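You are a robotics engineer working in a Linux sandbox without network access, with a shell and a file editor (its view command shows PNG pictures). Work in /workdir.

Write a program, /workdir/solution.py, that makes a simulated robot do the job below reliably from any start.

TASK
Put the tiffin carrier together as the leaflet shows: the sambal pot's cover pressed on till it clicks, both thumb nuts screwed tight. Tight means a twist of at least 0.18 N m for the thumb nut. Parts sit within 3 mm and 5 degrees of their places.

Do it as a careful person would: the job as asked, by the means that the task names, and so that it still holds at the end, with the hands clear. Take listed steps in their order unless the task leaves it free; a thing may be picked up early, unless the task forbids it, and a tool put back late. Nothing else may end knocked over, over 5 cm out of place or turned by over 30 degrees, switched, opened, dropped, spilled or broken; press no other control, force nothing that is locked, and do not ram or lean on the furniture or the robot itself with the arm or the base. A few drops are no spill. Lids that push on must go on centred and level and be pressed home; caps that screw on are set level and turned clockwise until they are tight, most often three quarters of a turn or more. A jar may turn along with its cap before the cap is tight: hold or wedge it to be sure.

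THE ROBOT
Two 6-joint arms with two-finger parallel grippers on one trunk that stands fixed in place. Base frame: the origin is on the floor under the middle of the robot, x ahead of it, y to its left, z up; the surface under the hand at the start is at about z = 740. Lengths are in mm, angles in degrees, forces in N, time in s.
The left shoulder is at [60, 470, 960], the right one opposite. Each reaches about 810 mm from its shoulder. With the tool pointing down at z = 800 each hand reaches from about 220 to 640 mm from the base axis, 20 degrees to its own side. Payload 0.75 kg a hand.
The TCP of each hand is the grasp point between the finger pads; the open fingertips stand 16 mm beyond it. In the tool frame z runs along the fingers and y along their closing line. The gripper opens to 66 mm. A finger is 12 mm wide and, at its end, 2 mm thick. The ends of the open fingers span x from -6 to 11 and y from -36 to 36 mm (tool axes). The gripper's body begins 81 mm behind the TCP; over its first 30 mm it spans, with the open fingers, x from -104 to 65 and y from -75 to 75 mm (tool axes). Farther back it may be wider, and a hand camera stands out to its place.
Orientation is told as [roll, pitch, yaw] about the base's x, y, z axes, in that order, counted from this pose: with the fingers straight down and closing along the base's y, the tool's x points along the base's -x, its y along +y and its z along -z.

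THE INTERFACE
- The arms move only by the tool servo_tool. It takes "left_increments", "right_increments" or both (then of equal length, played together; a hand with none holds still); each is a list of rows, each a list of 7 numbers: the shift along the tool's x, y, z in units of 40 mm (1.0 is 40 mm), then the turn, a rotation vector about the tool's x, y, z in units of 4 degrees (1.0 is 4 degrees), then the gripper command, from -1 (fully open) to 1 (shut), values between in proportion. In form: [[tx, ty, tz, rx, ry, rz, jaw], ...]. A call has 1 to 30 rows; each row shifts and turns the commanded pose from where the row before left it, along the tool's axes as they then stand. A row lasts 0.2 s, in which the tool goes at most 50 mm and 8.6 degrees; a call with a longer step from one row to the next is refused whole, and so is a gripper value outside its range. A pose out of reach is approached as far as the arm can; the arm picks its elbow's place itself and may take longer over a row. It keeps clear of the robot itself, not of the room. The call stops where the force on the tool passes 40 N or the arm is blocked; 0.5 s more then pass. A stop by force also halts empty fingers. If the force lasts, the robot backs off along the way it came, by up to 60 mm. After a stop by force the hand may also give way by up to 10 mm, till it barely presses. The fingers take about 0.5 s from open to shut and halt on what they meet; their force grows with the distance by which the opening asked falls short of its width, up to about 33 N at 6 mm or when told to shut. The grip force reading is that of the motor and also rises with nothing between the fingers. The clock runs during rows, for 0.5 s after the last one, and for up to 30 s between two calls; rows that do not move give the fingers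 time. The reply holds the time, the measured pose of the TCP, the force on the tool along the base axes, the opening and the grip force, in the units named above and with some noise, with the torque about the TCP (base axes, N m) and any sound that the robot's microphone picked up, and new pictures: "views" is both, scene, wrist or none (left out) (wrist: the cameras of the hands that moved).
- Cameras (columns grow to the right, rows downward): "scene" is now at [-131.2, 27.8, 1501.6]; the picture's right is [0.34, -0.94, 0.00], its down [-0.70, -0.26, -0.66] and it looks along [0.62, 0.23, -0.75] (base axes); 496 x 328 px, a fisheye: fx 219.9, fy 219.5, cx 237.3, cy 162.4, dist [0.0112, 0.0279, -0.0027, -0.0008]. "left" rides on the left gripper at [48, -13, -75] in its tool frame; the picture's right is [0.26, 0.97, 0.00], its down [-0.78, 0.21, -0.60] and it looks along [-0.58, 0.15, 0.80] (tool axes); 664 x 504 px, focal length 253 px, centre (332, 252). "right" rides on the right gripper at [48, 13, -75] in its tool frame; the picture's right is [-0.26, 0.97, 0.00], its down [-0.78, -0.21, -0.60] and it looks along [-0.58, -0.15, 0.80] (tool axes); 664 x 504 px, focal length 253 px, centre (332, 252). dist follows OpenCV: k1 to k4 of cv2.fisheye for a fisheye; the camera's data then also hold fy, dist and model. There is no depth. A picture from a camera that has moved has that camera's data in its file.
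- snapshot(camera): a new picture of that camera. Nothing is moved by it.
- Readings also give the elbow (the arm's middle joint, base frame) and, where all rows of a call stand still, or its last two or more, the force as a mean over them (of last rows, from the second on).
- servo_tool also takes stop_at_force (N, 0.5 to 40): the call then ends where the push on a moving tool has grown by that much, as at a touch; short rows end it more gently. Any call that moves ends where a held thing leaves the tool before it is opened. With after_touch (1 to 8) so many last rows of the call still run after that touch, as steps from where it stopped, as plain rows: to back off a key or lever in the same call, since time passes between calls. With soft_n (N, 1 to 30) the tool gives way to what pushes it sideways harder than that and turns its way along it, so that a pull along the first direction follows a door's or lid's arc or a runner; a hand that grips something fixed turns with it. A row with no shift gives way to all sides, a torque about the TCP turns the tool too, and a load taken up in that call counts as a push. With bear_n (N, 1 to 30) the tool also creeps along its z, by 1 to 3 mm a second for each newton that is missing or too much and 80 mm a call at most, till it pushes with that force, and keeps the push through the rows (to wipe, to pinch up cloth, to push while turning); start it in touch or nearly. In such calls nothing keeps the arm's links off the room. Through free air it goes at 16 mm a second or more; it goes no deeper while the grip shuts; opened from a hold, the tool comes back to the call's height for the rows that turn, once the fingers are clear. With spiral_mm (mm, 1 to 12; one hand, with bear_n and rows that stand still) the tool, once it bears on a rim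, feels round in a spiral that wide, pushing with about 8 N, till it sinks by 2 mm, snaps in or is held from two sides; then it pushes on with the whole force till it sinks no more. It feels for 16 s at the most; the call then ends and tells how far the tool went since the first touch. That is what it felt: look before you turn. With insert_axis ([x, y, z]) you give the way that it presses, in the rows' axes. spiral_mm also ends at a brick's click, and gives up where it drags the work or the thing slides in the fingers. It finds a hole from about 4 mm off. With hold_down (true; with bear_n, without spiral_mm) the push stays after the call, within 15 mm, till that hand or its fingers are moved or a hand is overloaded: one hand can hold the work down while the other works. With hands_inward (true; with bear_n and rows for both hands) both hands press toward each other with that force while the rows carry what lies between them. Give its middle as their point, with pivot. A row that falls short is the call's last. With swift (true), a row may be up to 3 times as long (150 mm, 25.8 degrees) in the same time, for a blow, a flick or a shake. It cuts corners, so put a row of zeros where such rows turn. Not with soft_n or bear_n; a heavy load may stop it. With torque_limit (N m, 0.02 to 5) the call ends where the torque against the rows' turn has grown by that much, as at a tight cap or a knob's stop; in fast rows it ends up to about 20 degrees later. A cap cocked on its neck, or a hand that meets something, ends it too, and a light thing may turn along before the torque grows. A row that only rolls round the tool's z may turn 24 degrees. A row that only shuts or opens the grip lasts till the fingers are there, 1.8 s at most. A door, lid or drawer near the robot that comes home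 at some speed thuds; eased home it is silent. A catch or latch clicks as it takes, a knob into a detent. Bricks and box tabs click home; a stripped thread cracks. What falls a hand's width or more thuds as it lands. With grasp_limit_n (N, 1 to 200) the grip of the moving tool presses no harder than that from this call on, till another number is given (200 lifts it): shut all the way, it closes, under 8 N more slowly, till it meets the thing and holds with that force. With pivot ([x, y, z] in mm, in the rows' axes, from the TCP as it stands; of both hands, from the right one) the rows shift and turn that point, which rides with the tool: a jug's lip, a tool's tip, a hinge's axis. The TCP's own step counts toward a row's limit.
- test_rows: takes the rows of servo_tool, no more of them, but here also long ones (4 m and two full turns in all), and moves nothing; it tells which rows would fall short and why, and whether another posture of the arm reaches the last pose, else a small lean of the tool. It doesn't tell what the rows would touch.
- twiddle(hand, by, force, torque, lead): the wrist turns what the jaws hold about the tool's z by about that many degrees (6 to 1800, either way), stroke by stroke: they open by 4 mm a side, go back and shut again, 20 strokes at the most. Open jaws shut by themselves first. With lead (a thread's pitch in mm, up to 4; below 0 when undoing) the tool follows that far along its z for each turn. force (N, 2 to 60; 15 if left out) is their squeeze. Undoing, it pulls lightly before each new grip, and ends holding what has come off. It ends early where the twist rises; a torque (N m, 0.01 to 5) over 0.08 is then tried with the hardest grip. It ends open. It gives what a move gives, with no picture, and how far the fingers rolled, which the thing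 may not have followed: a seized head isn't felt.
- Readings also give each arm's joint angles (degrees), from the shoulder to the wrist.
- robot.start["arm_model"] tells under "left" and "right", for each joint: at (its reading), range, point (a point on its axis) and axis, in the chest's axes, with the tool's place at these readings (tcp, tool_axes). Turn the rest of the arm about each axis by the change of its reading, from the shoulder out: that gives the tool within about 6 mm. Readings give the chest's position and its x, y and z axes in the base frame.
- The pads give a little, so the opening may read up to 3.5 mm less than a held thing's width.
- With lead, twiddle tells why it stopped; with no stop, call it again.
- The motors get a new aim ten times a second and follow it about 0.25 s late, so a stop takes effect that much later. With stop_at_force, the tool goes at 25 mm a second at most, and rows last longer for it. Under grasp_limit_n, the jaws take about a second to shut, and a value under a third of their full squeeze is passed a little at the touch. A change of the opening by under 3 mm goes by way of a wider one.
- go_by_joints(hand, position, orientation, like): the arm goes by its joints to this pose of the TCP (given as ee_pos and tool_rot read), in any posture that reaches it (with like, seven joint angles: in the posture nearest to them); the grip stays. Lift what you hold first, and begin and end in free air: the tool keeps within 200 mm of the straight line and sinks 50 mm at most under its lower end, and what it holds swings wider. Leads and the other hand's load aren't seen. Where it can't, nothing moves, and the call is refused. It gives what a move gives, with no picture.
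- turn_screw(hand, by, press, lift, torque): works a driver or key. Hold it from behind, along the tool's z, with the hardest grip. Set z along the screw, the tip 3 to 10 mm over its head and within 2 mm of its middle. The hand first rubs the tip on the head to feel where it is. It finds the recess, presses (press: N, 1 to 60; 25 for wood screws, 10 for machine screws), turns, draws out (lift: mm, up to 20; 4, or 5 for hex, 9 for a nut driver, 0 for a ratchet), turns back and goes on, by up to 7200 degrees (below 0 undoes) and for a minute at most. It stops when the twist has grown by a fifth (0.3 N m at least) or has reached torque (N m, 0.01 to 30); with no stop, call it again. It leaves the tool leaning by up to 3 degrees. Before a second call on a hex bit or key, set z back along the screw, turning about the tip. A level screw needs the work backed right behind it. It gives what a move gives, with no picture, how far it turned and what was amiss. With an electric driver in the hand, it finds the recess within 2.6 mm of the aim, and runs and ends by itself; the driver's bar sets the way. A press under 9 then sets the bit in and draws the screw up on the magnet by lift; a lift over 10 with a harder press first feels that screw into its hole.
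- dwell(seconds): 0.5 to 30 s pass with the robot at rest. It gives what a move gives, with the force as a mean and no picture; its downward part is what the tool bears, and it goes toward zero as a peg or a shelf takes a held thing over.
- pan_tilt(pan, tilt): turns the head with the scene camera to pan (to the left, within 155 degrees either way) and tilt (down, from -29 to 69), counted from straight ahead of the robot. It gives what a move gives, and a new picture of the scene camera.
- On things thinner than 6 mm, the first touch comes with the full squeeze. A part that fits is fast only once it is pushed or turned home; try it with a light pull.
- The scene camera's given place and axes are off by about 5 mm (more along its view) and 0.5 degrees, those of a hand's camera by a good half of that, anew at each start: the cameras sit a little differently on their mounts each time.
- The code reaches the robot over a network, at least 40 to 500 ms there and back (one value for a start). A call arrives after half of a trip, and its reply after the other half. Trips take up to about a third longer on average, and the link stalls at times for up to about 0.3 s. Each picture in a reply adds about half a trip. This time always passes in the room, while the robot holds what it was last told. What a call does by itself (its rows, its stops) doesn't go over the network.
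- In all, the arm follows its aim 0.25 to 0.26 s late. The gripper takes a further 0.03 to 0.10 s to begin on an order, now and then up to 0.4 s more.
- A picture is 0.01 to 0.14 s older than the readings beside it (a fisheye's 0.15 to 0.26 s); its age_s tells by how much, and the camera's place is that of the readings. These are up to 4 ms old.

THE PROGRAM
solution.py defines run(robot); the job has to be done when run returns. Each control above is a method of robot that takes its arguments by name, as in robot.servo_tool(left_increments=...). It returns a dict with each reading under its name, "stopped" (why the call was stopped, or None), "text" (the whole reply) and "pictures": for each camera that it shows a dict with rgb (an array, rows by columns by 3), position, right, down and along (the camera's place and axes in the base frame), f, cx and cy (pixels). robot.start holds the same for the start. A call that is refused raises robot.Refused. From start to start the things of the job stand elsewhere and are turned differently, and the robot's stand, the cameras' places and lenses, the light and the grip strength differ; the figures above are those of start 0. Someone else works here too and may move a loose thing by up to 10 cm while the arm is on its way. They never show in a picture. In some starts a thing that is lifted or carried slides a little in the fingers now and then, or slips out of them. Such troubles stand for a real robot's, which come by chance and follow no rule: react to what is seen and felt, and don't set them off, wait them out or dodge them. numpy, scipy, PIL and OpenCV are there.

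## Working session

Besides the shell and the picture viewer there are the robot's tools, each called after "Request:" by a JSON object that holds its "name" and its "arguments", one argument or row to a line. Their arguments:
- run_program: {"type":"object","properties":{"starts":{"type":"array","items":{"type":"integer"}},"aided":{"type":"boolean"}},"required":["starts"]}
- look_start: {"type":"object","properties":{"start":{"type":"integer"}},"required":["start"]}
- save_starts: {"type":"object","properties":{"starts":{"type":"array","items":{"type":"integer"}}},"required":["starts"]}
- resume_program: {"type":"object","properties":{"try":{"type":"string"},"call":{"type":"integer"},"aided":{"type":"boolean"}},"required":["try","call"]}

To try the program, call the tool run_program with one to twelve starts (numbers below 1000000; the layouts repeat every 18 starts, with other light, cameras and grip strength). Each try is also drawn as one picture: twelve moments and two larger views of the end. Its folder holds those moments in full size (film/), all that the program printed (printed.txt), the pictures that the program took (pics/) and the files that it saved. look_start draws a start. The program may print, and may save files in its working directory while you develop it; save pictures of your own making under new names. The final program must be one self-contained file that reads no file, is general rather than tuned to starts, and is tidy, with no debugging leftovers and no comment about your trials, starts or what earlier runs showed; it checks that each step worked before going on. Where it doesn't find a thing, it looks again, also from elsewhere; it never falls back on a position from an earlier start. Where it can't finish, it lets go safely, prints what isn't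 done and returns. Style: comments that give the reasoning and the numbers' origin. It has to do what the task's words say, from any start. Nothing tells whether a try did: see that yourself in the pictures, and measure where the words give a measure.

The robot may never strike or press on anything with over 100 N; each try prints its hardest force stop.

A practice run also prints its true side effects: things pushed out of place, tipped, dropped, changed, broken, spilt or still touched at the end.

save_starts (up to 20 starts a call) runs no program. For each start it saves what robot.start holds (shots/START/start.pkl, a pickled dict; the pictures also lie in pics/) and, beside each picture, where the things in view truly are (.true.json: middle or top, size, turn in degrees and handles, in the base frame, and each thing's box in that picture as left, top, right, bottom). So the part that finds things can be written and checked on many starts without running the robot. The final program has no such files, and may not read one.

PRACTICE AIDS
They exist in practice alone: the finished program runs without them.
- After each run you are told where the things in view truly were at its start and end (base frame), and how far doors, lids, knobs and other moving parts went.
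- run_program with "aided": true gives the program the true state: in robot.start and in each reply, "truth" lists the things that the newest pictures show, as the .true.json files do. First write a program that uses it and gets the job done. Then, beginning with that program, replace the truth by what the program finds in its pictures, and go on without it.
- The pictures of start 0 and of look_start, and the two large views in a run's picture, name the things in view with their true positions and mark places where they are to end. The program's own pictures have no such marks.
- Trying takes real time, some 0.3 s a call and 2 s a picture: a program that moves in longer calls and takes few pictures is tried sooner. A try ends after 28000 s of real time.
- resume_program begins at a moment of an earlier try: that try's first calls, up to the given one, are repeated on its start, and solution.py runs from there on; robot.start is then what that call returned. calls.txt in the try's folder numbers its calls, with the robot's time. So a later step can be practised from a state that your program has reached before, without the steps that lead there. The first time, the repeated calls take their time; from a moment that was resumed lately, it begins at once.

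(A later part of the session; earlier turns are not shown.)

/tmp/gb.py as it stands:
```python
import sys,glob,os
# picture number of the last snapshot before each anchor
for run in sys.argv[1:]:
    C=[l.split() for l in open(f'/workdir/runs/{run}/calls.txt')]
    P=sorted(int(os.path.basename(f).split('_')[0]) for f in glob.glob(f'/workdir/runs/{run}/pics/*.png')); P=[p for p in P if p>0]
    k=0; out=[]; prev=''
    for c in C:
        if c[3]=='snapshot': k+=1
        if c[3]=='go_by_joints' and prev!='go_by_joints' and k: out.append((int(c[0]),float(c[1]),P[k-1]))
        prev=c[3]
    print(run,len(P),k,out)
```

Request:
{"name": "run_program", "arguments": {
  "starts": [88,89,90,91,92,93,94,95,96,97,98,99]
}}

```text
start 88: the program ran to its end; ended at 2420 s after 1210 calls; force stops 0; side effects: none; picture: runs/031_start88/film.png
truly, at the start (base frame, mm): tiffin frame middle [427.0, 59.0, 824.0], turned -114.0 degrees; green tiffin tier middle [463.0, 437.0, 769.0], turned 76.0 degrees; yellow tiffin tier middle [623.0, 410.0, 769.0], turned -90.0 degrees; pink tiffin tier middle [487.0, -149.0, 769.0], turned -65.0 degrees; tier divider middle [480.0, 270.0, 762.0], turned -90.0 degrees; sambal pot middle [465.0, 224.0, 759.0], turned 144.0 degrees; tiffin lid middle [470.0, -318.0, 757.0], turned 174.0 degrees; tiffin handle middle [604.0, -394.0, 769.0], turned -120.0 degrees; sambal pot cover middle [659.0, -180.0, 750.0], turned 61.0 degrees; thumb nut middle [652.0, 120.0, 748.0], turned -151.0 degrees; black lid tray middle [533.0, -249.0, 745.0], turned -96.0 degrees; black tier tray middle [550.0, 350.0, 747.0], turned -90.0 degrees
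truly, at the end (base frame, mm): tiffin frame middle [369.0, 35.0, 824.0], turned -146.0 degrees; green tiffin tier middle [369.0, 35.0, 770.0], turned 34.0 degrees; yellow tiffin tier middle [369.0, 35.0, 816.0], turned -146.0 degrees; pink tiffin tier middle [368.0, 36.0, 862.0], turned 34.0 degrees; tiffin lid middle [369.0, 36.0, 894.0], turned 35.0 degrees; tiffin handle middle [368.0, 35.0, 918.0], turned -145.0 degrees; thumb nut middle [426.0, 74.0, 906.0], turned 137.0 degrees; thumb nut middle [312.0, -4.0, 906.0], turned 135.0 degrees; black tier tray middle [550.0, 350.0, 747.0], turned -90.0 degrees; black lid tray middle [533.0, -249.0, 745.0], turned -96.0 degrees
Done with finding the things.
Done with setting up the frame.
Done with fitting the green tiffin tier.
Done with fitting the tier divider.
Done with fitting the yellow tiffin tier.
Done with fitting the pink tiffin tier.
Done with fitting the sambal pot.
Done with closing the sambal pot.
Done with fitting the tiffin lid.
Done with fitting the tiffin handle.
Done with starting the first nut.
Done with starting the second nut.
The thumb nut on the right has taken 0.09 N m.
Done with tightening the nuts.
The thumb nut on the left has taken 0.29 N m.
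Done with tightening the nuts.
The thumb nut on the right has taken 0.31 N m.
Done with tightening the nuts.
Done with clearing the hands.
The tiffin carrier is put together.

start 89: the program ran to its end; ended at 1719 s after 944 calls; force stops 0; side effects: none; picture: runs/031_start89/film.png
truly, at the start (base frame, mm): tiffin frame middle [455.0, 110.0, 824.0], turned -90.0 degrees; green tiffin tier middle [355.0, 455.0, 769.0], turned -93.0 degrees; yellow tiffin tier middle [519.0, 357.0, 770.0], turned -102.0 degrees; pink tiffin tier middle [384.0, -75.0, 769.0], turned 103.0 degrees; tier divider middle [351.0, 315.0, 762.0], turned -93.0 degrees; sambal pot middle [353.0, 86.0, 755.0], turned 6.0 degrees; tiffin lid middle [408.0, -236.0, 757.0], turned -179.0 degrees; tiffin handle middle [490.0, -84.0, 770.0], turned 83.0 degrees; sambal pot cover middle [553.0, 64.0, 746.0], turned -99.0 degrees; thumb nut middle [542.0, 125.0, 748.0], turned 96.0 degrees; black lid tray middle [462.0, -160.0, 745.0], turned -89.0 degrees; black tier tray middle [425.0, 391.0, 747.0], turned -93.0 degrees; tiffin leaflet middle [730.0, 110.0, 873.0], turned -90.0 degrees
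truly, at the end (base frame, mm): tiffin frame middle [324.0, 77.0, 824.0], turned -148.0 degrees; green tiffin tier middle [324.0, 76.0, 770.0], turned -148.0 degrees; yellow tiffin tier middle [324.0, 76.0, 816.0], turned -148.0 degrees; pink tiffin tier middle [324.0, 77.0, 862.0], turned -148.0 degrees; tiffin lid middle [324.0, 77.0, 894.0], turned 32.0 degrees; tiffin handle middle [324.0, 76.0, 918.0], turned 32.0 degrees; thumb nut middle [383.0, 113.0, 906.0], turned 174.0 degrees; thumb nut middle [265.0, 40.0, 906.0], turned -60.0 degrees; black tier tray middle [425.0, 390.0, 747.0], turned -93.0 degrees; black lid tray middle [462.0, -160.0, 745.0], turned -89.0 degrees
Done with finding the things.
Done with setting up the frame.
Done with fitting the green tiffin tier.
Done with fitting the tier divider.
Done with fitting the yellow tiffin tier.
Done with fitting the pink tiffin tier.
Done with fitting the sambal pot.
Done with closing the sambal pot.
Done with fitting the tiffin lid.
Done with fitting the tiffin handle.
Done with starting the first nut.
Done with starting the second nut.
The thumb nut on the right has taken 0.10 N m.
Done with tightening the nuts.
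The thumb nut on the left has taken 0.27 N m.
Done with tightening the nuts.
The thumb nut on the right has taken 0.28 N m.
Done with tightening the nuts.
Done with clearing the hands.
The tiffin carrier is put together.

start 90: the program ran to its end; ended at 2393 s after 1122 calls; force stops 0; side effects: none; picture: runs/031_start90/film.png
truly, at the start (base frame, mm): tiffin frame middle [485.0, -21.0, 824.0], turned -161.0 degrees; green tiffin tier middle [393.0, 318.0, 770.0], turned 161.0 degrees; yellow tiffin tier middle [583.0, 333.0, 770.0], turned 177.0 degrees; pink tiffin tier middle [445.0, -245.0, 769.0], turned -180.0 degrees; tier divider middle [422.0, 204.0, 762.0], turned -88.0 degrees; sambal pot middle [555.0, 179.0, 759.0], turned 168.0 degrees; tiffin lid middle [445.0, -405.0, 757.0], turned -180.0 degrees; tiffin handle middle [637.0, -333.0, 769.0], turned 35.0 degrees; sambal pot cover middle [628.0, -93.0, 746.0], turned 173.0 degrees; thumb nut middle [328.0, 175.0, 748.0], turned 121.0 degrees; thumb nut middle [314.0, -237.0, 748.0], turned -114.0 degrees; black lid tray middle [500.0, -330.0, 745.0], turned -90.0 degrees
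truly, at the end (base frame, mm): tiffin frame middle [330.0, 8.0, 824.0], turned -150.0 degrees; green tiffin tier middle [329.0, 8.0, 770.0], turned 30.0 degrees; yellow tiffin tier middle [329.0, 8.0, 816.0], turned -150.0 degrees; pink tiffin tier middle [329.0, 8.0, 862.0], turned -150.0 degrees; tiffin lid middle [330.0, 8.0, 894.0], turned -150.0 degrees; tiffin handle middle [330.0, 8.0, 918.0], turned 30.0 degrees; thumb nut middle [389.0, 43.0, 906.0], turned 113.0 degrees; thumb nut middle [270.0, -26.0, 906.0], turned -122.0 degrees; black lid tray middle [500.0, -330.0, 745.0], turned -90.0 degrees; black tier tray middle [489.0, 287.0, 747.0], turned -88.0 degrees
Done with finding the things.
Done with setting up the frame.
Done with fitting the green tiffin tier.
Done with fitting the tier divider.
Done with fitting the yellow tiffin tier.
Done with fitting the pink tiffin tier.
Done with fitting the sambal pot.
Done with closing the sambal pot.
Done with fitting the tiffin lid.
Done with fitting the tiffin handle.
Done with starting the first nut.
Done with starting the second nut.
The thumb nut on the left has taken 0.12 N m.
Done with tightening the nuts.
The thumb nut on the right has taken 0.28 N m.
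Done with tightening the nuts.
The thumb nut on the left has taken 0.28 N m.
Done with tightening the nuts.
Done with clearing the hands.
The tiffin carrier is put together.

start 91: the program ran to its end; ended at 1803 s after 953 calls; force stops 0; side effects: none; picture: runs/031_start91/film.png
truly, at the start (base frame, mm): tiffin frame middle [489.0, -38.0, 824.0], turned 142.0 degrees; green tiffin tier middle [390.0, 331.0, 769.0], turned 83.0 degrees; yellow tiffin tier middle [532.0, 315.0, 769.0], turned -89.0 degrees; pink tiffin tier middle [395.0, -245.0, 769.0], turned -180.0 degrees; tier divider middle [391.0, 173.0, 762.0], turned -89.0 degrees; sambal pot middle [307.0, 37.0, 755.0], turned -161.0 degrees; tiffin lid middle [362.0, -401.0, 757.0], turned -173.0 degrees; tiffin handle middle [616.0, -328.0, 769.0], turned 34.0 degrees; sambal pot cover middle [315.0, -112.0, 746.0], turned 137.0 degrees; thumb nut middle [624.0, 302.0, 748.0], turned -134.0 degrees; thumb nut middle [277.0, -218.0, 748.0], turned 0.0 degrees; black lid tray middle [450.0, -330.0, 745.0], turned -90.0 degrees; black tier tray middle [460.0, 254.0, 747.0], turned -89.0 degrees; tiffin leaflet middle [730.0, -40.0, 873.0], turned -90.0 degrees
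truly, at the end (base frame, mm): tiffin frame middle [338.0, 14.0, 824.0], turned -150.0 degrees; green tiffin tier middle [338.0, 14.0, 770.0], turned 30.0 degrees; yellow tiffin tier middle [338.0, 14.0, 816.0], turned -150.0 degrees; pink tiffin tier middle [339.0, 14.0, 862.0], turned -150.0 degrees; tiffin lid middle [339.0, 14.0, 894.0], turned 30.0 degrees; tiffin handle middle [339.0, 14.0, 918.0], turned 30.0 degrees; thumb nut middle [398.0, 49.0, 906.0], turned 32.0 degrees; thumb nut middle [279.0, -20.0, 906.0], turned 59.0 degrees; black lid tray middle [450.0, -330.0, 745.0], turned -90.0 degrees; black tier tray middle [460.0, 253.0, 747.0], turned -89.0 degrees
Done with finding the things.
Done with setting up the frame.
Done with fitting the green tiffin tier.
Done with fitting the tier divider.
Done with fitting the yellow tiffin tier.
Done with fitting the pink tiffin tier.
Done with fitting the sambal pot.
Done with closing the sambal pot.
Done with fitting the tiffin lid.
Done with fitting the tiffin handle.
Done with starting the first nut.
Done with starting the second nut.
The thumb nut on the left has taken 0.17 N m.
Done with tightening the nuts.
The thumb nut on the right has taken 0.29 N m.
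Done with tightening the nuts.
The thumb nut on the left has taken 0.35 N m.
Done with tightening the nuts.
Done with clearing the hands.
The tiffin carrier is put together.

start 92: the program ran to its end; ended at 2085 s after 965 calls; force stops 0; side effects: none; picture: runs/031_start92/film.png
truly, at the start (base frame, mm): tiffin frame middle [496.0, 44.0, 824.0], turned -92.0 degrees; green tiffin tier middle [391.0, 407.0, 769.0], turned -90.0 degrees; yellow tiffin tier middle [555.0, 368.0, 769.0], turned 167.0 degrees; pink tiffin tier middle [332.0, 46.0, 765.0], turned 120.0 degrees; tier divider middle [394.0, 267.0, 762.0], turned -90.0 degrees; sambal pot middle [341.0, 218.0, 759.0], turned 177.0 degrees; tiffin lid middle [438.0, -351.0, 757.0], turned -179.0 degrees; tiffin handle middle [682.0, -347.0, 766.0], turned -86.0 degrees; sambal pot cover middle [608.0, -338.0, 750.0], turned -127.0 degrees; thumb nut middle [624.0, -39.0, 748.0], turned -26.0 degrees; thumb nut middle [361.0, -207.0, 752.0], turned 92.0 degrees; black lid tray middle [492.0, -275.0, 745.0], turned -89.0 degrees; black tier tray middle [464.0, 347.0, 747.0], turned -90.0 degrees; tiffin leaflet middle [780.0, -4.0, 873.0], turned -86.0 degrees
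truly, at the end (base frame, mm): tiffin frame middle [330.0, -10.0, 824.0], turned -32.0 degrees; green tiffin tier middle [330.0, -9.0, 770.0], turned -33.0 degrees; yellow tiffin tier middle [330.0, -9.0, 816.0], turned 147.0 degrees; pink tiffin tier middle [330.0, -9.0, 862.0], turned 147.0 degrees; tiffin lid middle [330.0, -10.0, 894.0], turned 148.0 degrees; tiffin handle middle [330.0, -10.0, 918.0], turned -32.0 degrees; thumb nut middle [388.0, -46.0, 906.0], turned -80.0 degrees; thumb nut middle [271.0, 27.0, 906.0], turned 111.0 degrees; black tier tray middle [464.0, 347.0, 747.0], turned -90.0 degrees; black lid tray middle [492.0, -275.0, 745.0], turned -89.0 degrees
Done with finding the things.
Done with setting up the frame.
Done with fitting the green tiffin tier.
Done with fitting the tier divider.
Done with fitting the yellow tiffin tier.
Done with fitting the pink tiffin tier.
Done with fitting the sambal pot.
Done with closing the sambal pot.
Done with fitting the tiffin lid.
Done with fitting the tiffin handle.
Done with starting the first nut.
Done with starting the second nut.
The thumb nut on the right has taken 0.14 N m.
Done with tightening the nuts.
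The thumb nut on the left has taken 0.28 N m.
Done with tightening the nuts.
The thumb nut on the right has taken 0.31 N m.
Done with tightening the nuts.
Done with clearing the hands.
The tiffin carrier is put together.

start 93: the program ran to its end; ended at 2678 s after 1457 calls; force stops 0; side effects: none; picture: runs/031_start93/film.png
truly, at the start (base frame, mm): tiffin frame middle [458.0, -64.0, 824.0], turned -90.0 degrees; green tiffin tier middle [341.0, 323.0, 769.0], turned -92.0 degrees; yellow tiffin tier middle [504.0, 349.0, 769.0], turned 93.0 degrees; pink tiffin tier middle [376.0, -267.0, 769.0], turned 179.0 degrees; tier divider middle [338.0, 183.0, 762.0], turned -92.0 degrees; sambal pot middle [582.0, -9.0, 755.0], turned -112.0 degrees; tiffin lid middle [389.0, -427.0, 757.0], turned 156.0 degrees; tiffin handle middle [705.0, -366.0, 766.0], turned 87.0 degrees; sambal pot cover middle [339.0, -76.0, 746.0], turned -94.0 degrees; thumb nut middle [355.0, 8.0, 748.0], turned 28.0 degrees; thumb nut middle [588.0, -151.0, 748.0], turned -134.0 degrees; black tier tray middle [412.0, 260.0, 747.0], turned -92.0 degrees; black lid tray middle [430.0, -354.0, 745.0], turned -91.0 degrees; tiffin leaflet middle [732.0, -9.0, 873.0], turned -93.0 degrees
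truly, at the end (base frame, mm): tiffin frame middle [331.0, 17.0, 824.0], turned -150.0 degrees; green tiffin tier middle [331.0, 17.0, 770.0], turned 30.0 degrees; yellow tiffin tier middle [331.0, 17.0, 816.0], turned -150.0 degrees; pink tiffin tier middle [331.0, 17.0, 862.0], turned -150.0 degrees; tiffin lid middle [331.0, 16.0, 894.0], turned -150.0 degrees; tiffin handle middle [331.0, 16.0, 918.0], turned -150.0 degrees; thumb nut middle [390.0, 52.0, 906.0], turned 35.0 degrees; thumb nut middle [271.0, -18.0, 906.0], turned 149.0 degrees; black lid tray middle [430.0, -353.0, 745.0], turned -91.0 degrees; black tier tray middle [412.0, 260.0, 747.0], turned -92.0 degrees
Done with finding the things.
Done with setting up the frame.
Done with fitting the green tiffin tier.
Done with fitting the tier divider.
Done with fitting the yellow tiffin tier.
Done with fitting the pink tiffin tier.
Done with fitting the sambal pot.
Done with closing the sambal pot.
Done with fitting the tiffin lid.
Done with fitting the tiffin handle.
Trouble with starting the first nut: the fingers closed to 0 mm on the thumb nut
Done with starting the first nut.
Trouble with starting the second nut: the thumb nut does not go into its place
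Done with starting the second nut.
The thumb nut on the left has taken 0.08 N m.
Done with tightening the nuts.
The thumb nut on the right has taken 0.30 N m.
Done with tightening the nuts.
The thumb nut on the left has taken 0.26 N m.
Done with tightening the nuts.
Done with clearing the hands.
The tiffin carrier is put together.

start 94: the program ran to its end; ended at 2108 s after 1126 calls; force stops 0; side effects: none; picture: runs/031_start94/film.png
truly, at the start (base frame, mm): tiffin frame middle [431.0, -37.0, 824.0], turned -75.0 degrees; green tiffin tier middle [364.0, 316.0, 769.0], turned -82.0 degrees; yellow tiffin tier middle [507.0, 316.0, 769.0], turned 100.0 degrees; pink tiffin tier middle [403.0, -237.0, 769.0], turned 178.0 degrees; tier divider middle [386.0, 178.0, 762.0], turned -82.0 degrees; sambal pot middle [485.0, 166.0, 759.0], turned 35.0 degrees; tiffin lid middle [438.0, -415.0, 757.0], turned 70.0 degrees; tiffin handle middle [604.0, -440.0, 769.0], turned 137.0 degrees; sambal pot cover middle [581.0, -197.0, 750.0], turned 160.0 degrees; thumb nut middle [329.0, 130.0, 752.0], turned 94.0 degrees; thumb nut middle [323.0, -106.0, 748.0], turned 155.0 degrees; black tier tray middle [445.0, 267.0, 747.0], turned -82.0 degrees; black lid tray middle [456.0, -324.0, 745.0], turned -92.0 degrees
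truly, at the end (base frame, mm): tiffin frame middle [323.0, -14.0, 824.0], turned -36.0 degrees; green tiffin tier middle [322.0, -13.0, 770.0], turned -36.0 degrees; yellow tiffin tier middle [322.0, -13.0, 816.0], turned 144.0 degrees; pink tiffin tier middle [323.0, -13.0, 862.0], turned -35.0 degrees; tiffin lid middle [322.0, -14.0, 894.0], turned -35.0 degrees; tiffin handle middle [322.0, -14.0, 918.0], turned -35.0 degrees; thumb nut middle [267.0, 26.0, 906.0], turned -83.0 degrees; thumb nut middle [379.0, -54.0, 906.0], turned 126.0 degrees; black lid tray middle [456.0, -324.0, 745.0], turned -92.0 degrees; black tier tray middle [445.0, 268.0, 747.0], turned -82.0 degrees
Done with finding the things.
Done with setting up the frame.
Done with fitting the green tiffin tier.
Done with fitting the tier divider.
Done with fitting the yellow tiffin tier.
Done with fitting the pink tiffin tier.
Done with fitting the sambal pot.
Done with closing the sambal pot.
Done with fitting the tiffin lid.
Done with fitting the tiffin handle.
Done with starting the first nut.
Done with starting the second nut.
The thumb nut on the left has taken 0.08 N m.
Done with tightening the nuts.
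The thumb nut on the right has taken 0.28 N m.
Done with tightening the nuts.
The thumb nut on the left has taken 0.26 N m.
Done with tightening the nuts.
Done with clearing the hands.
The tiffin carrier is put together.

start 95: the program ran to its end; ended at 3761 s after 2085 calls; force stops 0; side effects: none; picture: runs/031_start95/film.png
truly, at the start (base frame, mm): tiffin frame middle [453.0, 126.0, 824.0], turned -86.0 degrees; green tiffin tier middle [361.0, 455.0, 769.0], turned -82.0 degrees; yellow tiffin tier middle [522.0, 450.0, 769.0], turned -79.0 degrees; pink tiffin tier middle [365.0, -79.0, 769.0], turned -176.0 degrees; tier divider middle [384.0, 317.0, 762.0], turned -82.0 degrees; sambal pot middle [379.0, 271.0, 759.0], turned -30.0 degrees; tiffin lid middle [375.0, -238.0, 757.0], turned -176.0 degrees; tiffin handle middle [713.0, -199.0, 766.0], turned -59.0 degrees; sambal pot cover middle [514.0, -94.0, 750.0], turned -174.0 degrees; thumb nut middle [347.0, 127.0, 748.0], turned 131.0 degrees; thumb nut middle [471.0, -36.0, 752.0], turned 123.0 degrees; black lid tray middle [425.0, -160.0, 745.0], turned -86.0 degrees; black tier tray middle [442.0, 407.0, 747.0], turned -82.0 degrees; tiffin leaflet middle [726.0, 119.0, 873.0], turned -90.0 degrees
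truly, at the end (base frame, mm): tiffin frame middle [331.0, 76.0, 824.0], turned -154.0 degrees; green tiffin tier middle [331.0, 75.0, 770.0], turned -155.0 degrees; yellow tiffin tier middle [331.0, 75.0, 816.0], turned -155.0 degrees; pink tiffin tier middle [331.0, 76.0, 862.0], turned -155.0 degrees; tiffin lid middle [331.0, 76.0, 894.0], turned 26.0 degrees; tiffin handle middle [331.0, 76.0, 918.0], turned 26.0 degrees; thumb nut middle [394.0, 106.0, 906.0], turned -39.0 degrees; thumb nut middle [269.0, 46.0, 906.0], turned 134.0 degrees; black tier tray middle [442.0, 407.0, 747.0], turned -82.0 degrees; black lid tray middle [428.0, -157.0, 745.0], turned -87.0 degrees
Done with finding the things.
Done with setting up the frame.
Done with fitting the green tiffin tier.
Done with fitting the tier divider.
Done with fitting the yellow tiffin tier.
Done with fitting the pink tiffin tier.
Done with fitting the sambal pot.
Done with closing the sambal pot.
Done with fitting the tiffin lid.
Done with fitting the tiffin handle.
Done with starting the first nut.
Trouble with starting the second nut: the thumb nut does not go into its place
Trouble with starting the second nut: the thumb nut does not go into its place
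Trouble with starting the second nut: the thumb nut does not go into its place
Done with starting the second nut.
The thumb nut on the right has taken 0.10 N m.
Done with tightening the nuts.
The thumb nut on the left has taken 0.28 N m.
Done with tightening the nuts.
The thumb nut on the right has taken 0.27 N m.
Done with tightening the nuts.
Done with clearing the hands.
The tiffin carrier is put together.

start 96: the program ran to its end; ended at 2332 s after 1028 calls; force stops 0; side effects: none; picture: runs/031_start96/film.png
truly, at the start (base frame, mm): tiffin frame middle [455.0, -40.0, 824.0], turned -90.0 degrees; green tiffin tier middle [367.0, 336.0, 769.0], turned 10.0 degrees; yellow tiffin tier middle [528.0, 304.0, 769.0], turned -94.0 degrees; pink tiffin tier middle [321.0, -50.0, 765.0], turned 90.0 degrees; tier divider middle [376.0, 173.0, 762.0], turned -94.0 degrees; sambal pot middle [558.0, 27.0, 755.0], turned 52.0 degrees; tiffin lid middle [349.0, -399.0, 757.0], turned 113.0 degrees; tiffin handle middle [582.0, -450.0, 769.0], turned -176.0 degrees; sambal pot cover middle [502.0, -273.0, 750.0], turned -20.0 degrees; thumb nut middle [310.0, 135.0, 752.0], turned -168.0 degrees; thumb nut middle [742.0, -287.0, 748.0], turned -134.0 degrees; black lid tray middle [440.0, -343.0, 745.0], turned -93.0 degrees; black tier tray middle [451.0, 248.0, 747.0], turned -94.0 degrees; tiffin leaflet middle [733.0, -7.0, 873.0], turned -89.0 degrees
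truly, at the end (base frame, mm): tiffin frame middle [334.0, 4.0, 824.0], turned -147.0 degrees; green tiffin tier middle [334.0, 4.0, 770.0], turned -147.0 degrees; yellow tiffin tier middle [334.0, 4.0, 816.0], turned -147.0 degrees; pink tiffin tier middle [334.0, 4.0, 862.0], turned 33.0 degrees; tiffin lid middle [335.0, 4.0, 894.0], turned -146.0 degrees; tiffin handle middle [334.0, 4.0, 918.0], turned -147.0 degrees; thumb nut middle [391.0, 42.0, 906.0], turned 57.0 degrees; thumb nut middle [276.0, -34.0, 906.0], turned 29.0 degrees; black lid tray middle [440.0, -343.0, 745.0], turned -93.0 degrees; black tier tray middle [451.0, 249.0, 747.0], turned -94.0 degrees
Done with finding the things.
Done with setting up the frame.
Done with fitting the green tiffin tier.
Done with fitting the tier divider.
Done with fitting the yellow tiffin tier.
Done with fitting the pink tiffin tier.
Done with fitting the sambal pot.
Done with closing the sambal pot.
Done with fitting the tiffin lid.
Done with fitting the tiffin handle.
Done with starting the first nut.
Done with starting the second nut.
The thumb nut on the left has taken 0.09 N m.
Done with tightening the nuts.
The thumb nut on the right has taken 0.28 N m.
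Done with tightening the nuts.
The thumb nut on the left has taken 0.27 N m.
Done with tightening the nuts.
Done with clearing the hands.
The tiffin carrier is put together.

start 97: the program ran to its end; ended at 2146 s after 1050 calls; force stops 0; side effects: none; picture: runs/031_start97/film.png
truly, at the start (base frame, mm): tiffin frame middle [492.0, 24.0, 824.0], turned -95.0 degrees; green tiffin tier middle [436.0, 413.0, 769.0], turned -95.0 degrees; yellow tiffin tier middle [581.0, 399.0, 769.0], turned -95.0 degrees; pink tiffin tier middle [472.0, -211.0, 770.0], turned -176.0 degrees; tier divider middle [426.0, 273.0, 762.0], turned -95.0 degrees; sambal pot middle [620.0, 268.0, 759.0], turned 111.0 degrees; tiffin lid middle [398.0, -410.0, 757.0], turned -170.0 degrees; tiffin handle middle [570.0, -384.0, 770.0], turned 54.0 degrees; sambal pot cover middle [365.0, 12.0, 746.0], turned 94.0 degrees; thumb nut middle [370.0, 314.0, 752.0], turned 175.0 degrees; thumb nut middle [608.0, -99.0, 748.0], turned -27.0 degrees; black lid tray middle [488.0, -317.0, 745.0], turned -93.0 degrees; black tier tray middle [503.0, 346.0, 747.0], turned -95.0 degrees
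truly, at the end (base frame, mm): tiffin frame middle [325.0, 6.0, 824.0], turned -142.0 degrees; green tiffin tier middle [325.0, 6.0, 770.0], turned -142.0 degrees; yellow tiffin tier middle [325.0, 6.0, 816.0], turned -142.0 degrees; pink tiffin tier middle [325.0, 6.0, 862.0], turned -142.0 degrees; tiffin lid middle [325.0, 6.0, 894.0], turned -142.0 degrees; tiffin handle middle [325.0, 6.0, 918.0], turned 38.0 degrees; thumb nut middle [379.0, 49.0, 906.0], turned 2.0 degrees; thumb nut middle [271.0, -37.0, 906.0], turned 12.0 degrees; black lid tray middle [488.0, -317.0, 745.0], turned -93.0 degrees; black tier tray middle [503.0, 346.0, 747.0], turned -95.0 degrees
Done with finding the things.
Done with setting up the frame.
Done with fitting the green tiffin tier.
Done with fitting the tier divider.
Done with fitting the yellow tiffin tier.
Done with fitting the pink tiffin tier.
Done with fitting the sambal pot.
Done with closing the sambal pot.
Done with fitting the tiffin lid.
Done with fitting the tiffin handle.
Done with starting the first nut.
Done with starting the second nut.
The thumb nut on the right has taken 0.09 N m.
Done with tightening the nuts.
The thumb nut on the left has taken 0.27 N m.
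Done with tightening the nuts.
The thumb nut on the right has taken 0.27 N m.
Done with tightening the nuts.
Done with clearing the hands.
The tiffin carrier is put together.

start 98: the program ran to its end; ended at 2994 s after 1357 calls; force stops 0; side effects: none; picture: runs/031_start98/film.png
truly, at the start (base frame, mm): tiffin frame middle [369.0, -22.0, 824.0], turned -142.0 degrees; green tiffin tier middle [339.0, 357.0, 769.0], turned -94.0 degrees; yellow tiffin tier middle [509.0, 383.0, 770.0], turned 23.0 degrees; pink tiffin tier middle [330.0, -237.0, 769.0], turned 144.0 degrees; tier divider middle [334.0, 217.0, 762.0], turned -94.0 degrees; sambal pot middle [432.0, 162.0, 759.0], turned -138.0 degrees; tiffin lid middle [386.0, -399.0, 757.0], turned -172.0 degrees; tiffin handle middle [610.0, -380.0, 769.0], turned 25.0 degrees; sambal pot cover middle [690.0, -283.0, 746.0], turned 81.0 degrees; thumb nut middle [520.0, 141.0, 752.0], turned -147.0 degrees; thumb nut middle [545.0, -310.0, 752.0], turned 66.0 degrees; black tier tray middle [409.0, 292.0, 747.0], turned -94.0 degrees; black lid tray middle [429.0, -317.0, 745.0], turned -82.0 degrees; tiffin leaflet middle [729.0, 3.0, 873.0], turned -90.0 degrees
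truly, at the end (base frame, mm): tiffin frame middle [318.0, -10.0, 824.0], turned -144.0 degrees; green tiffin tier middle [317.0, -11.0, 770.0], turned 35.0 degrees; yellow tiffin tier middle [317.0, -11.0, 816.0], turned 35.0 degrees; pink tiffin tier middle [317.0, -10.0, 862.0], turned -144.0 degrees; tiffin lid middle [317.0, -10.0, 894.0], turned -144.0 degrees; tiffin handle middle [317.0, -11.0, 918.0], turned 36.0 degrees; thumb nut middle [613.0, 134.0, 757.0], turned 1.0 degrees; thumb nut middle [261.0, -50.0, 907.0], turned 131.0 degrees; black lid tray middle [429.0, -317.0, 745.0], turned -82.0 degrees; black tier tray middle [477.0, 261.0, 747.0], turned -83.0 degrees
Done with finding the things.
Done with setting up the frame.
Done with fitting the green tiffin tier.
Done with fitting the tier divider.
Done with fitting the yellow tiffin tier.
Done with fitting the pink tiffin tier.
Done with fitting the sambal pot.
Done with closing the sambal pot.
Done with fitting the tiffin lid.
Done with fitting the tiffin handle.
Trouble with starting the first nut: the thumb nut does not go into its place
Done with starting the first nut.
Trouble with starting the second nut: there is no place to move the thumb nut to
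Trouble with starting the second nut: there is no place to move the thumb nut to
Trouble with starting the second nut: the left arm was stopped: it fell short
Trouble with starting the second nut: row 10 steps farther than a row can; nothing moved
Trouble with starting the second nut: the left arm was stopped: it fell short
Trouble with starting the second nut: the left arm was stopped: it fell short
Trouble with starting the second nut: the left arm was stopped: it fell short
Trouble with starting the second nut: the left arm was stopped: it fell short
Trouble with clearing the hands: the left arm was stopped: it fell short
Trouble with clearing the hands: the left arm was stopped: it fell short
Trouble with clearing the hands: the left arm was stopped: it fell short
Trouble with clearing the hands: the left arm was stopped: it fell short
Trouble with clearing the hands: the left arm was stopped: it fell short
Trouble with clearing the hands: the left arm was stopped: it fell short
Trouble with clearing the hands: the left arm was stopped: it fell short
Trouble with clearing the hands: the left arm was stopped: it fell short
Not done: starting the second nut, tightening the nuts

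start 99: the program ran to its end; ended at 2183 s after 1077 calls; force stops 0; side effects: none; picture: runs/031_start99/film.png
truly, at the start (base frame, mm): tiffin frame middle [413.0, -20.0, 824.0], turned -94.0 degrees; green tiffin tier middle [308.0, 359.0, 769.0], turned -93.0 degrees; yellow tiffin tier middle [454.0, 352.0, 769.0], turned -93.0 degrees; pink tiffin tier middle [346.0, -218.0, 769.0], turned 137.0 degrees; tier divider middle [305.0, 219.0, 762.0], turned -93.0 degrees; sambal pot middle [471.0, 167.0, 759.0], turned 38.0 degrees; tiffin lid middle [332.0, -388.0, 757.0], turned -179.0 degrees; tiffin handle middle [561.0, -298.0, 769.0], turned 172.0 degrees; sambal pot cover middle [484.0, -367.0, 750.0], turned 4.0 degrees; thumb nut middle [300.0, -26.0, 748.0], turned -136.0 degrees; thumb nut middle [507.0, 61.0, 748.0], turned -11.0 degrees; black tier tray middle [378.0, 296.0, 747.0], turned -93.0 degrees; tiffin leaflet middle [677.0, -15.0, 873.0], turned -86.0 degrees; black lid tray middle [386.0, -312.0, 745.0], turned -89.0 degrees
truly, at the end (base frame, mm): tiffin frame middle [323.0, 45.0, 824.0], turned -170.0 degrees; green tiffin tier middle [323.0, 45.0, 770.0], turned -171.0 degrees; yellow tiffin tier middle [324.0, 45.0, 816.0], turned 9.0 degrees; pink tiffin tier middle [324.0, 45.0, 862.0], turned 9.0 degrees; tiffin lid middle [323.0, 45.0, 894.0], turned 10.0 degrees; tiffin handle middle [323.0, 45.0, 918.0], turned -170.0 degrees; thumb nut middle [255.0, 34.0, 906.0], turned 167.0 degrees; thumb nut middle [391.0, 57.0, 906.0], turned 100.0 degrees; black lid tray middle [386.0, -312.0, 745.0], turned -89.0 degrees; black tier tray middle [379.0, 296.0, 747.0], turned -93.0 degrees
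Done with finding the things.
Trouble with setting up the frame: the thumb nut is not to be seen where it should be
Done with setting up the frame.
Done with fitting the green tiffin tier.
Done with fitting the tier divider.
Done with fitting the yellow tiffin tier.
Done with fitting the pink tiffin tier.
Done with fitting the sambal pot.
Done with closing the sambal pot.
Done with fitting the tiffin lid.
Done with fitting the tiffin handle.
Done with starting the first nut.
Trouble with starting the second nut: the thumb nut has slipped out of the right hand
Done with starting the second nut.
The thumb nut on the right has taken 0.11 N m.
Done with tightening the nuts.
The thumb nut on the left has taken 0.28 N m.
Done with tightening the nuts.
The thumb nut on the right has taken 0.27 N m.
Done with tightening the nuts.
Done with clearing the hands.
The tiffin carrier is put together.
```

View /workdir/runs/031_start98/film.png

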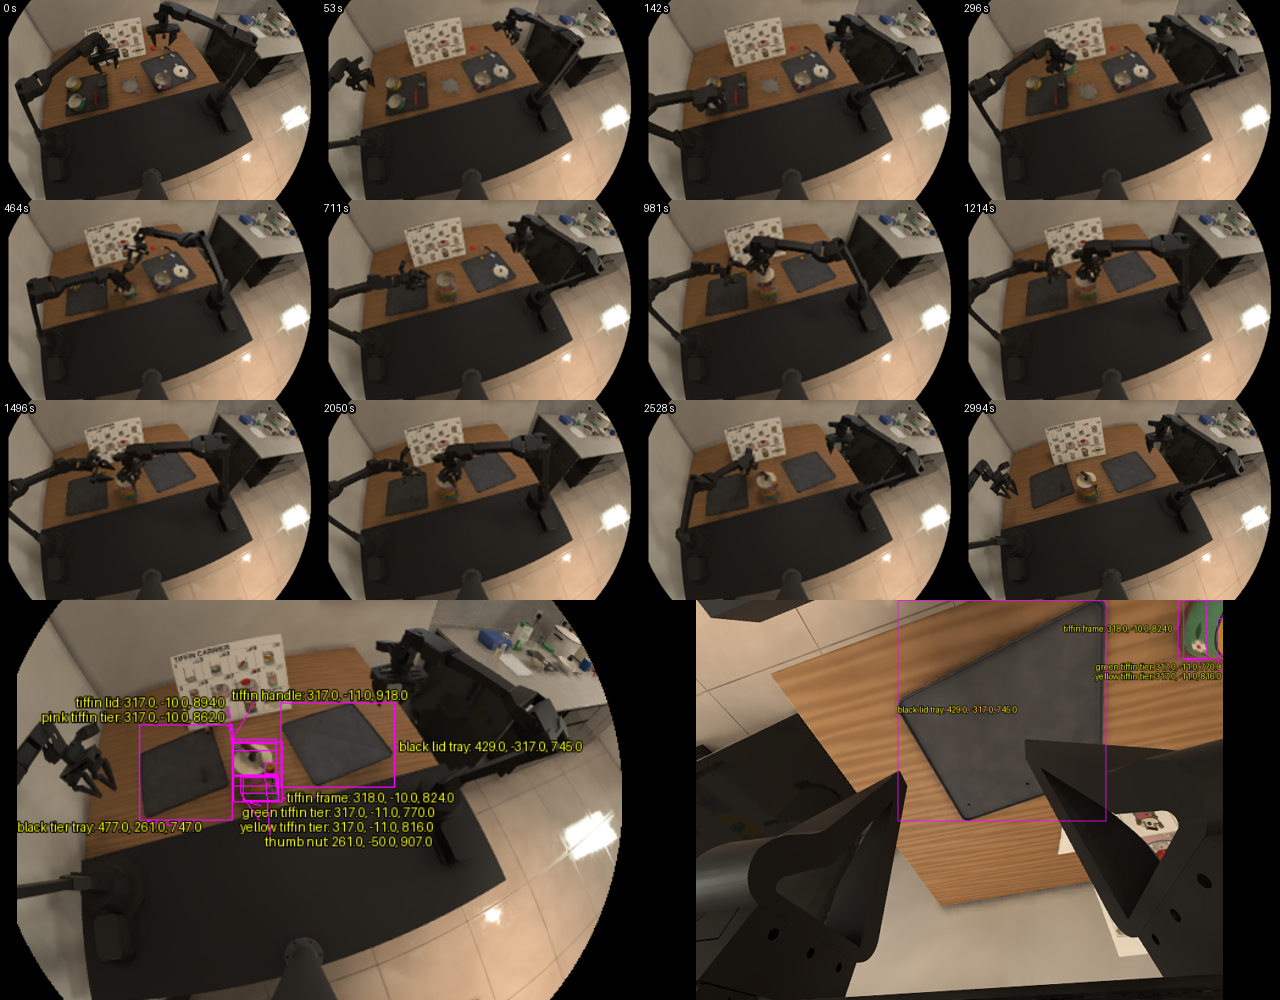

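```bash
cd /workdir; cmp solution.py /tmp/solution_v11.py && echo same; python3 /tmp/gb.py 031_start98 031_start99 031_start93 031_start95 | cut -c1-420; grep -n -i "log(\|record(\|keep(\|truth\|open(\|pickle\|TODO\|start [0-9]" solution.py | head; grep -n "def has_snapped" -A22 solution.py; grep -n "def close_pot" -A32 solution.py
```

```text
same
031_start98 352 352 [(779, 1677.4, 834), (1072, 2376.5, 1137), (1187, 2688.8, 1254), (1268, 2865.7, 1334), (1273, 2879.2, 1334), (1280, 2888.7, 1334), (1287, 2898.4, 1334), (1294, 2908.1, 1334), (1301, 2917.8, 1334), (1308, 2927.3, 1334), (1315, 2937.1, 1334), (1322, 2946.8, 1334), (1329, 2956.3, 1334), (1336, 2966.1, 1334), (1343, 2975.9, 1334), (1350, 2985.6, 1334)]
031_start99 225 225 [(102, 236.5, 126), (717, 1481.4, 770), (1073, 2174.4, 1137)]
031_start93 330 330 [(571, 1044.7, 619), (1014, 1933.1, 1073), (1452, 2667.0, 1520)]
031_start95 530 530 [(992, 1841.8, 1048), (1347, 2477.6, 1412), (1699, 3064.8, 1759), (2080, 3750.6, 2154)]
1403:            colours = np.log(sample(picture.rgb, pixels) + 4.0)
1424:# Colours as log(red / green) and log(green / blue), taken from pictures under several lights.
1465:    return np.median(-np.diff(np.log(np.vstack(colours) + 4.0)), axis=0)
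2367:def has_snapped(room):
2368-    return any(re.search("snap|click", sound) for arm in room.arms for sound in arm.heard)
2369-
2370-
2371-def close_pot(room, cover, pot):
2372-    """Loose, the cover rests 23.5 mm above the pot's foot; it snaps down by 1.2 mm."""
2373-    joint = Joint(cover, pot, shift(z=23.5), CENTRE, 6.5, 25, 0.3)
2374-    if cover not in room.fitted:
2375-        fit(room, joint)
2376-    press_cover(room, cover, pot)
2377-    joint.seat = shift(z=-1.2) @ joint.seat
2378-    if not is_seated(room, joint) or not has_snapped(room):
2379-        raise Trouble(f"the {cover.name} has not clicked home")
2380-
2381-
2382-SWING = 40               # degrees to each side of the line across the handle, which the fingers then clear
2383-GENTLE, LOOSE = 23, 35   # openings that turn a free nut of 25 mm, and that pass round it
2384-ON_AXIS = np.array([0, 0, 16.0])
2385-# N m: a nut has met the handle; the task's figure; and what is aimed at, since a reading scatters by 0.02.
2386-SNUG, TIGHT, AIM = 0.08, 0.18, 0.26
2387-
2388-
2389-def round_nut(arm, frame, nut, tips, pinch=ON_AXIS, wrist=0):
2371:def close_pot(room, cover, pot):
2372-    """Loose, the cover rests 23.5 mm above the pot's foot; it snaps down by 1.2 mm."""
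2373-    joint = Joint(cover, pot, shift(z=23.5), CENTRE, 6.5, 25, 0.3)
2374-    if cover not in room.fitted:
2375-        fit(room, joint)
2376-    press_cover(room, cover, pot)
2377-    joint.seat = shift(z=-1.2) @ joint.seat
2378-    if not is_seated(room, joint) or not has_snapped(room):
2379-        raise Trouble(f"the {cover.name} has not clicked home")
2380-
2381-
2382-SWING = 40               # degrees to each side of the line across the handle, which the fingers then clear
2383-GENTLE, LOOSE = 23, 35   # openings that turn a free nut of 25 mm, and that pass round it
2384-ON_AXIS = np.array([0, 0, 16.0])
2385-# N m: a nut has met the handle; the task's figure; and what is aimed at, since a reading scatters by 0.02.
2386-SNUG, TIGHT, AIM = 0.08, 0.18, 0.26
2387-
2388-
2389-def round_nut(arm, frame, nut, tips, pinch=ON_AXIS, wrist=0):
2390-    """The pose of a hand upright over a nut at this place, closing across the handle, with the point `pinch` of
2391-    the tool on the nut's axis, so many mm above the table.  Of the two ways round, the one nearer to `wrist`."""
2392-    tools = [shift(*nut[:2], TABLE + tips) @ about(2, heading(frame.pose) + angle) @ DOWN @ shift(*-pinch)
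2393-             for angle in (0, 180)]
2394-    return min(tools, key=lambda T: abs(joints_for(arm.shoulder, T)[5] - wrist))
2395-
2396-
2397-def centre_on(room, arm, nut, tips, pinch, roll=0):
2398-    """Brings the open fingers, which are round the nut, to its middle.  The hand's own camera has it in full view."""
2399-    room.stir(2, 1)
2400-    if nut not in room.fitted:
2401-        nut.stay = Stay(nut.seat, PLAY, room.frame.stay)
2402-    if not room.look(arm, [nut]):
2403-        raise Trouble(f"the {nut.name} is not between the fingers")
```

```bash
cd /workdir; ls runs/031_start98/film | tr '\n' ' '; sed -n '1255,1282p' runs/031_start98/calls.txt | awk '{printf "%s:%s:%s ", $1,$2,substr($4,1,4)}'; python3 - <<'EOF'
import glob,os,cv2,numpy as np
d='/workdir/runs/031_start98/'
fs=sorted([(int(os.path.basename(f).split('_')[0]),f) for f in glob.glob(d+'pics/*_left.png')]); fs=[x for x in fs if x[0]>1120]
sel=fs[::max(1,len(fs)//14)][:14]+fs[-6:]; ims=[]
for n,f in sel:
    im=cv2.resize(cv2.imread(f),(360,273),interpolation=cv2.INTER_AREA); cv2.putText(im,os.path.basename(f)[:-4],(3,16),0,.55,(0,255,255),2); ims.append(im)
while len(ims)%5: ims.append(np.zeros_like(ims[0]))
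cv2.imwrite('/tmp/sheet.png',np.vstack([np.hstack(ims[i:i+5]) for i in range(0,len(ims),5)]))
EOF
```

```text
00_0s.png 01_53s.png 02_142s.png 03_296s.png 04_464s.png 05_711s.png 06_981s.png 07_1214s.png 08_1496s.png 09_2050s.png 10_2528s.png 11_2994s.png 1255:2842.9:serv 1256:2846.4:serv 1257:2847.8:serv 1258:2849.1:serv 1259:2850.4:serv 1260:2851.7:serv 1261:2853.0:serv 1262:2854.2:serv 1263:2855.5:serv 1264:2855.9:snap 1265:2858.0:serv 1266:2859.4:serv 1267:2860.5:serv 1268:2865.7:go_b 1269:2866.8:go_b 1270:2868.3:serv 1271:2875.3:serv 1272:2877.7:serv 1273:2879.2:go_b 1274:2880.3:go_b 1275:2881.8:serv 1276:2883.2:serv 1277:2884.7:serv 1278:2886.4:serv 1279:2887.5:serv 1280:2888.7:go_b 1281:2889.8:go_b 1282:2891.3:serv 
```

View /tmp/sheet.png

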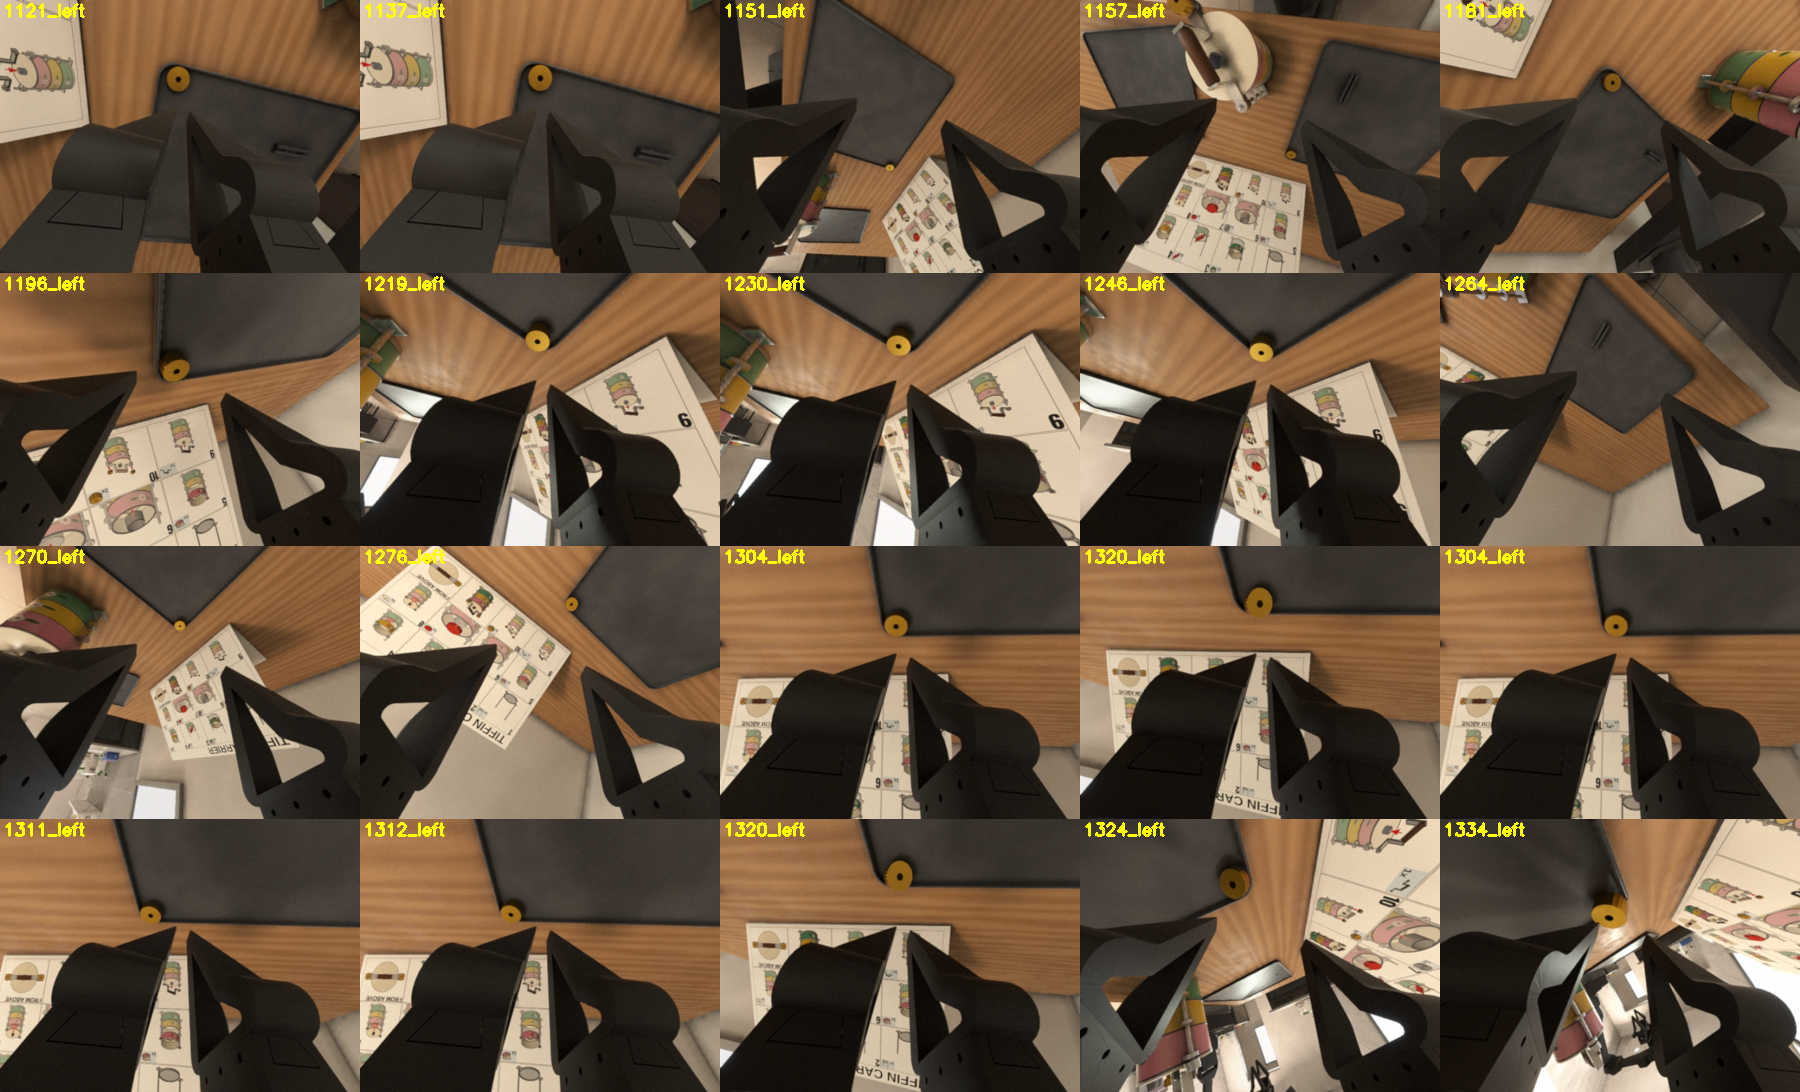

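```bash
cd /workdir; timeout 150 python3 - <<'EOF'
import glob,os,cv2,numpy as np
from multiprocessing import Pool
def one(st):
    fs=[f for n,f in sorted([(int(os.path.basename(f).split('_')[0]),f) for f in glob.glob(f'/workdir/runs/031_start{st}/pics/*.png') if 'scene' not in f])]
    hits=[]
    for f in fs[24:]:
        im=cv2.imread(f); x=im[::2,::2].astype(np.float32)+4
        m=((np.log(x[...,2]/x[...,1])>0.9)&(np.log(x[...,1]/x[...,0])<0.45)&(x[...,2]>60)).astype(np.uint8)
        n,l,s,c=cv2.connectedComponentsWithStats(m)
        if n>1:
            k=1+s[1:,4].argmax()
            if s[k,4]>330 and s[k,4]>0.45*s[k,2]*s[k,3]: hits.append((f,c[k]*2,max(s[k,2:4])*2))
    out=[]
    for f,c,w in hits[-1:]:
        h=w*1.9; S=150/h; im=cv2.warpAffine(cv2.imread(f),np.array([[S,0,150-S*c[0]],[0,S,150-S*c[1]]]),(300,300))
        cv2.putText(im,f'{st} '+os.path.basename(f)[:-4],(3,16),0,.55,(0,255,255),2); out.append(im)
    return out[0] if out else np.zeros((300,300,3),np.uint8)
ims=Pool(2).map(one,range(88,100)); cv2.imwrite('/tmp/sheet.png',np.vstack([np.hstack(ims[i:i+4]) for i in (0,4,8)]))
EOF
```

```text
(no output)
```

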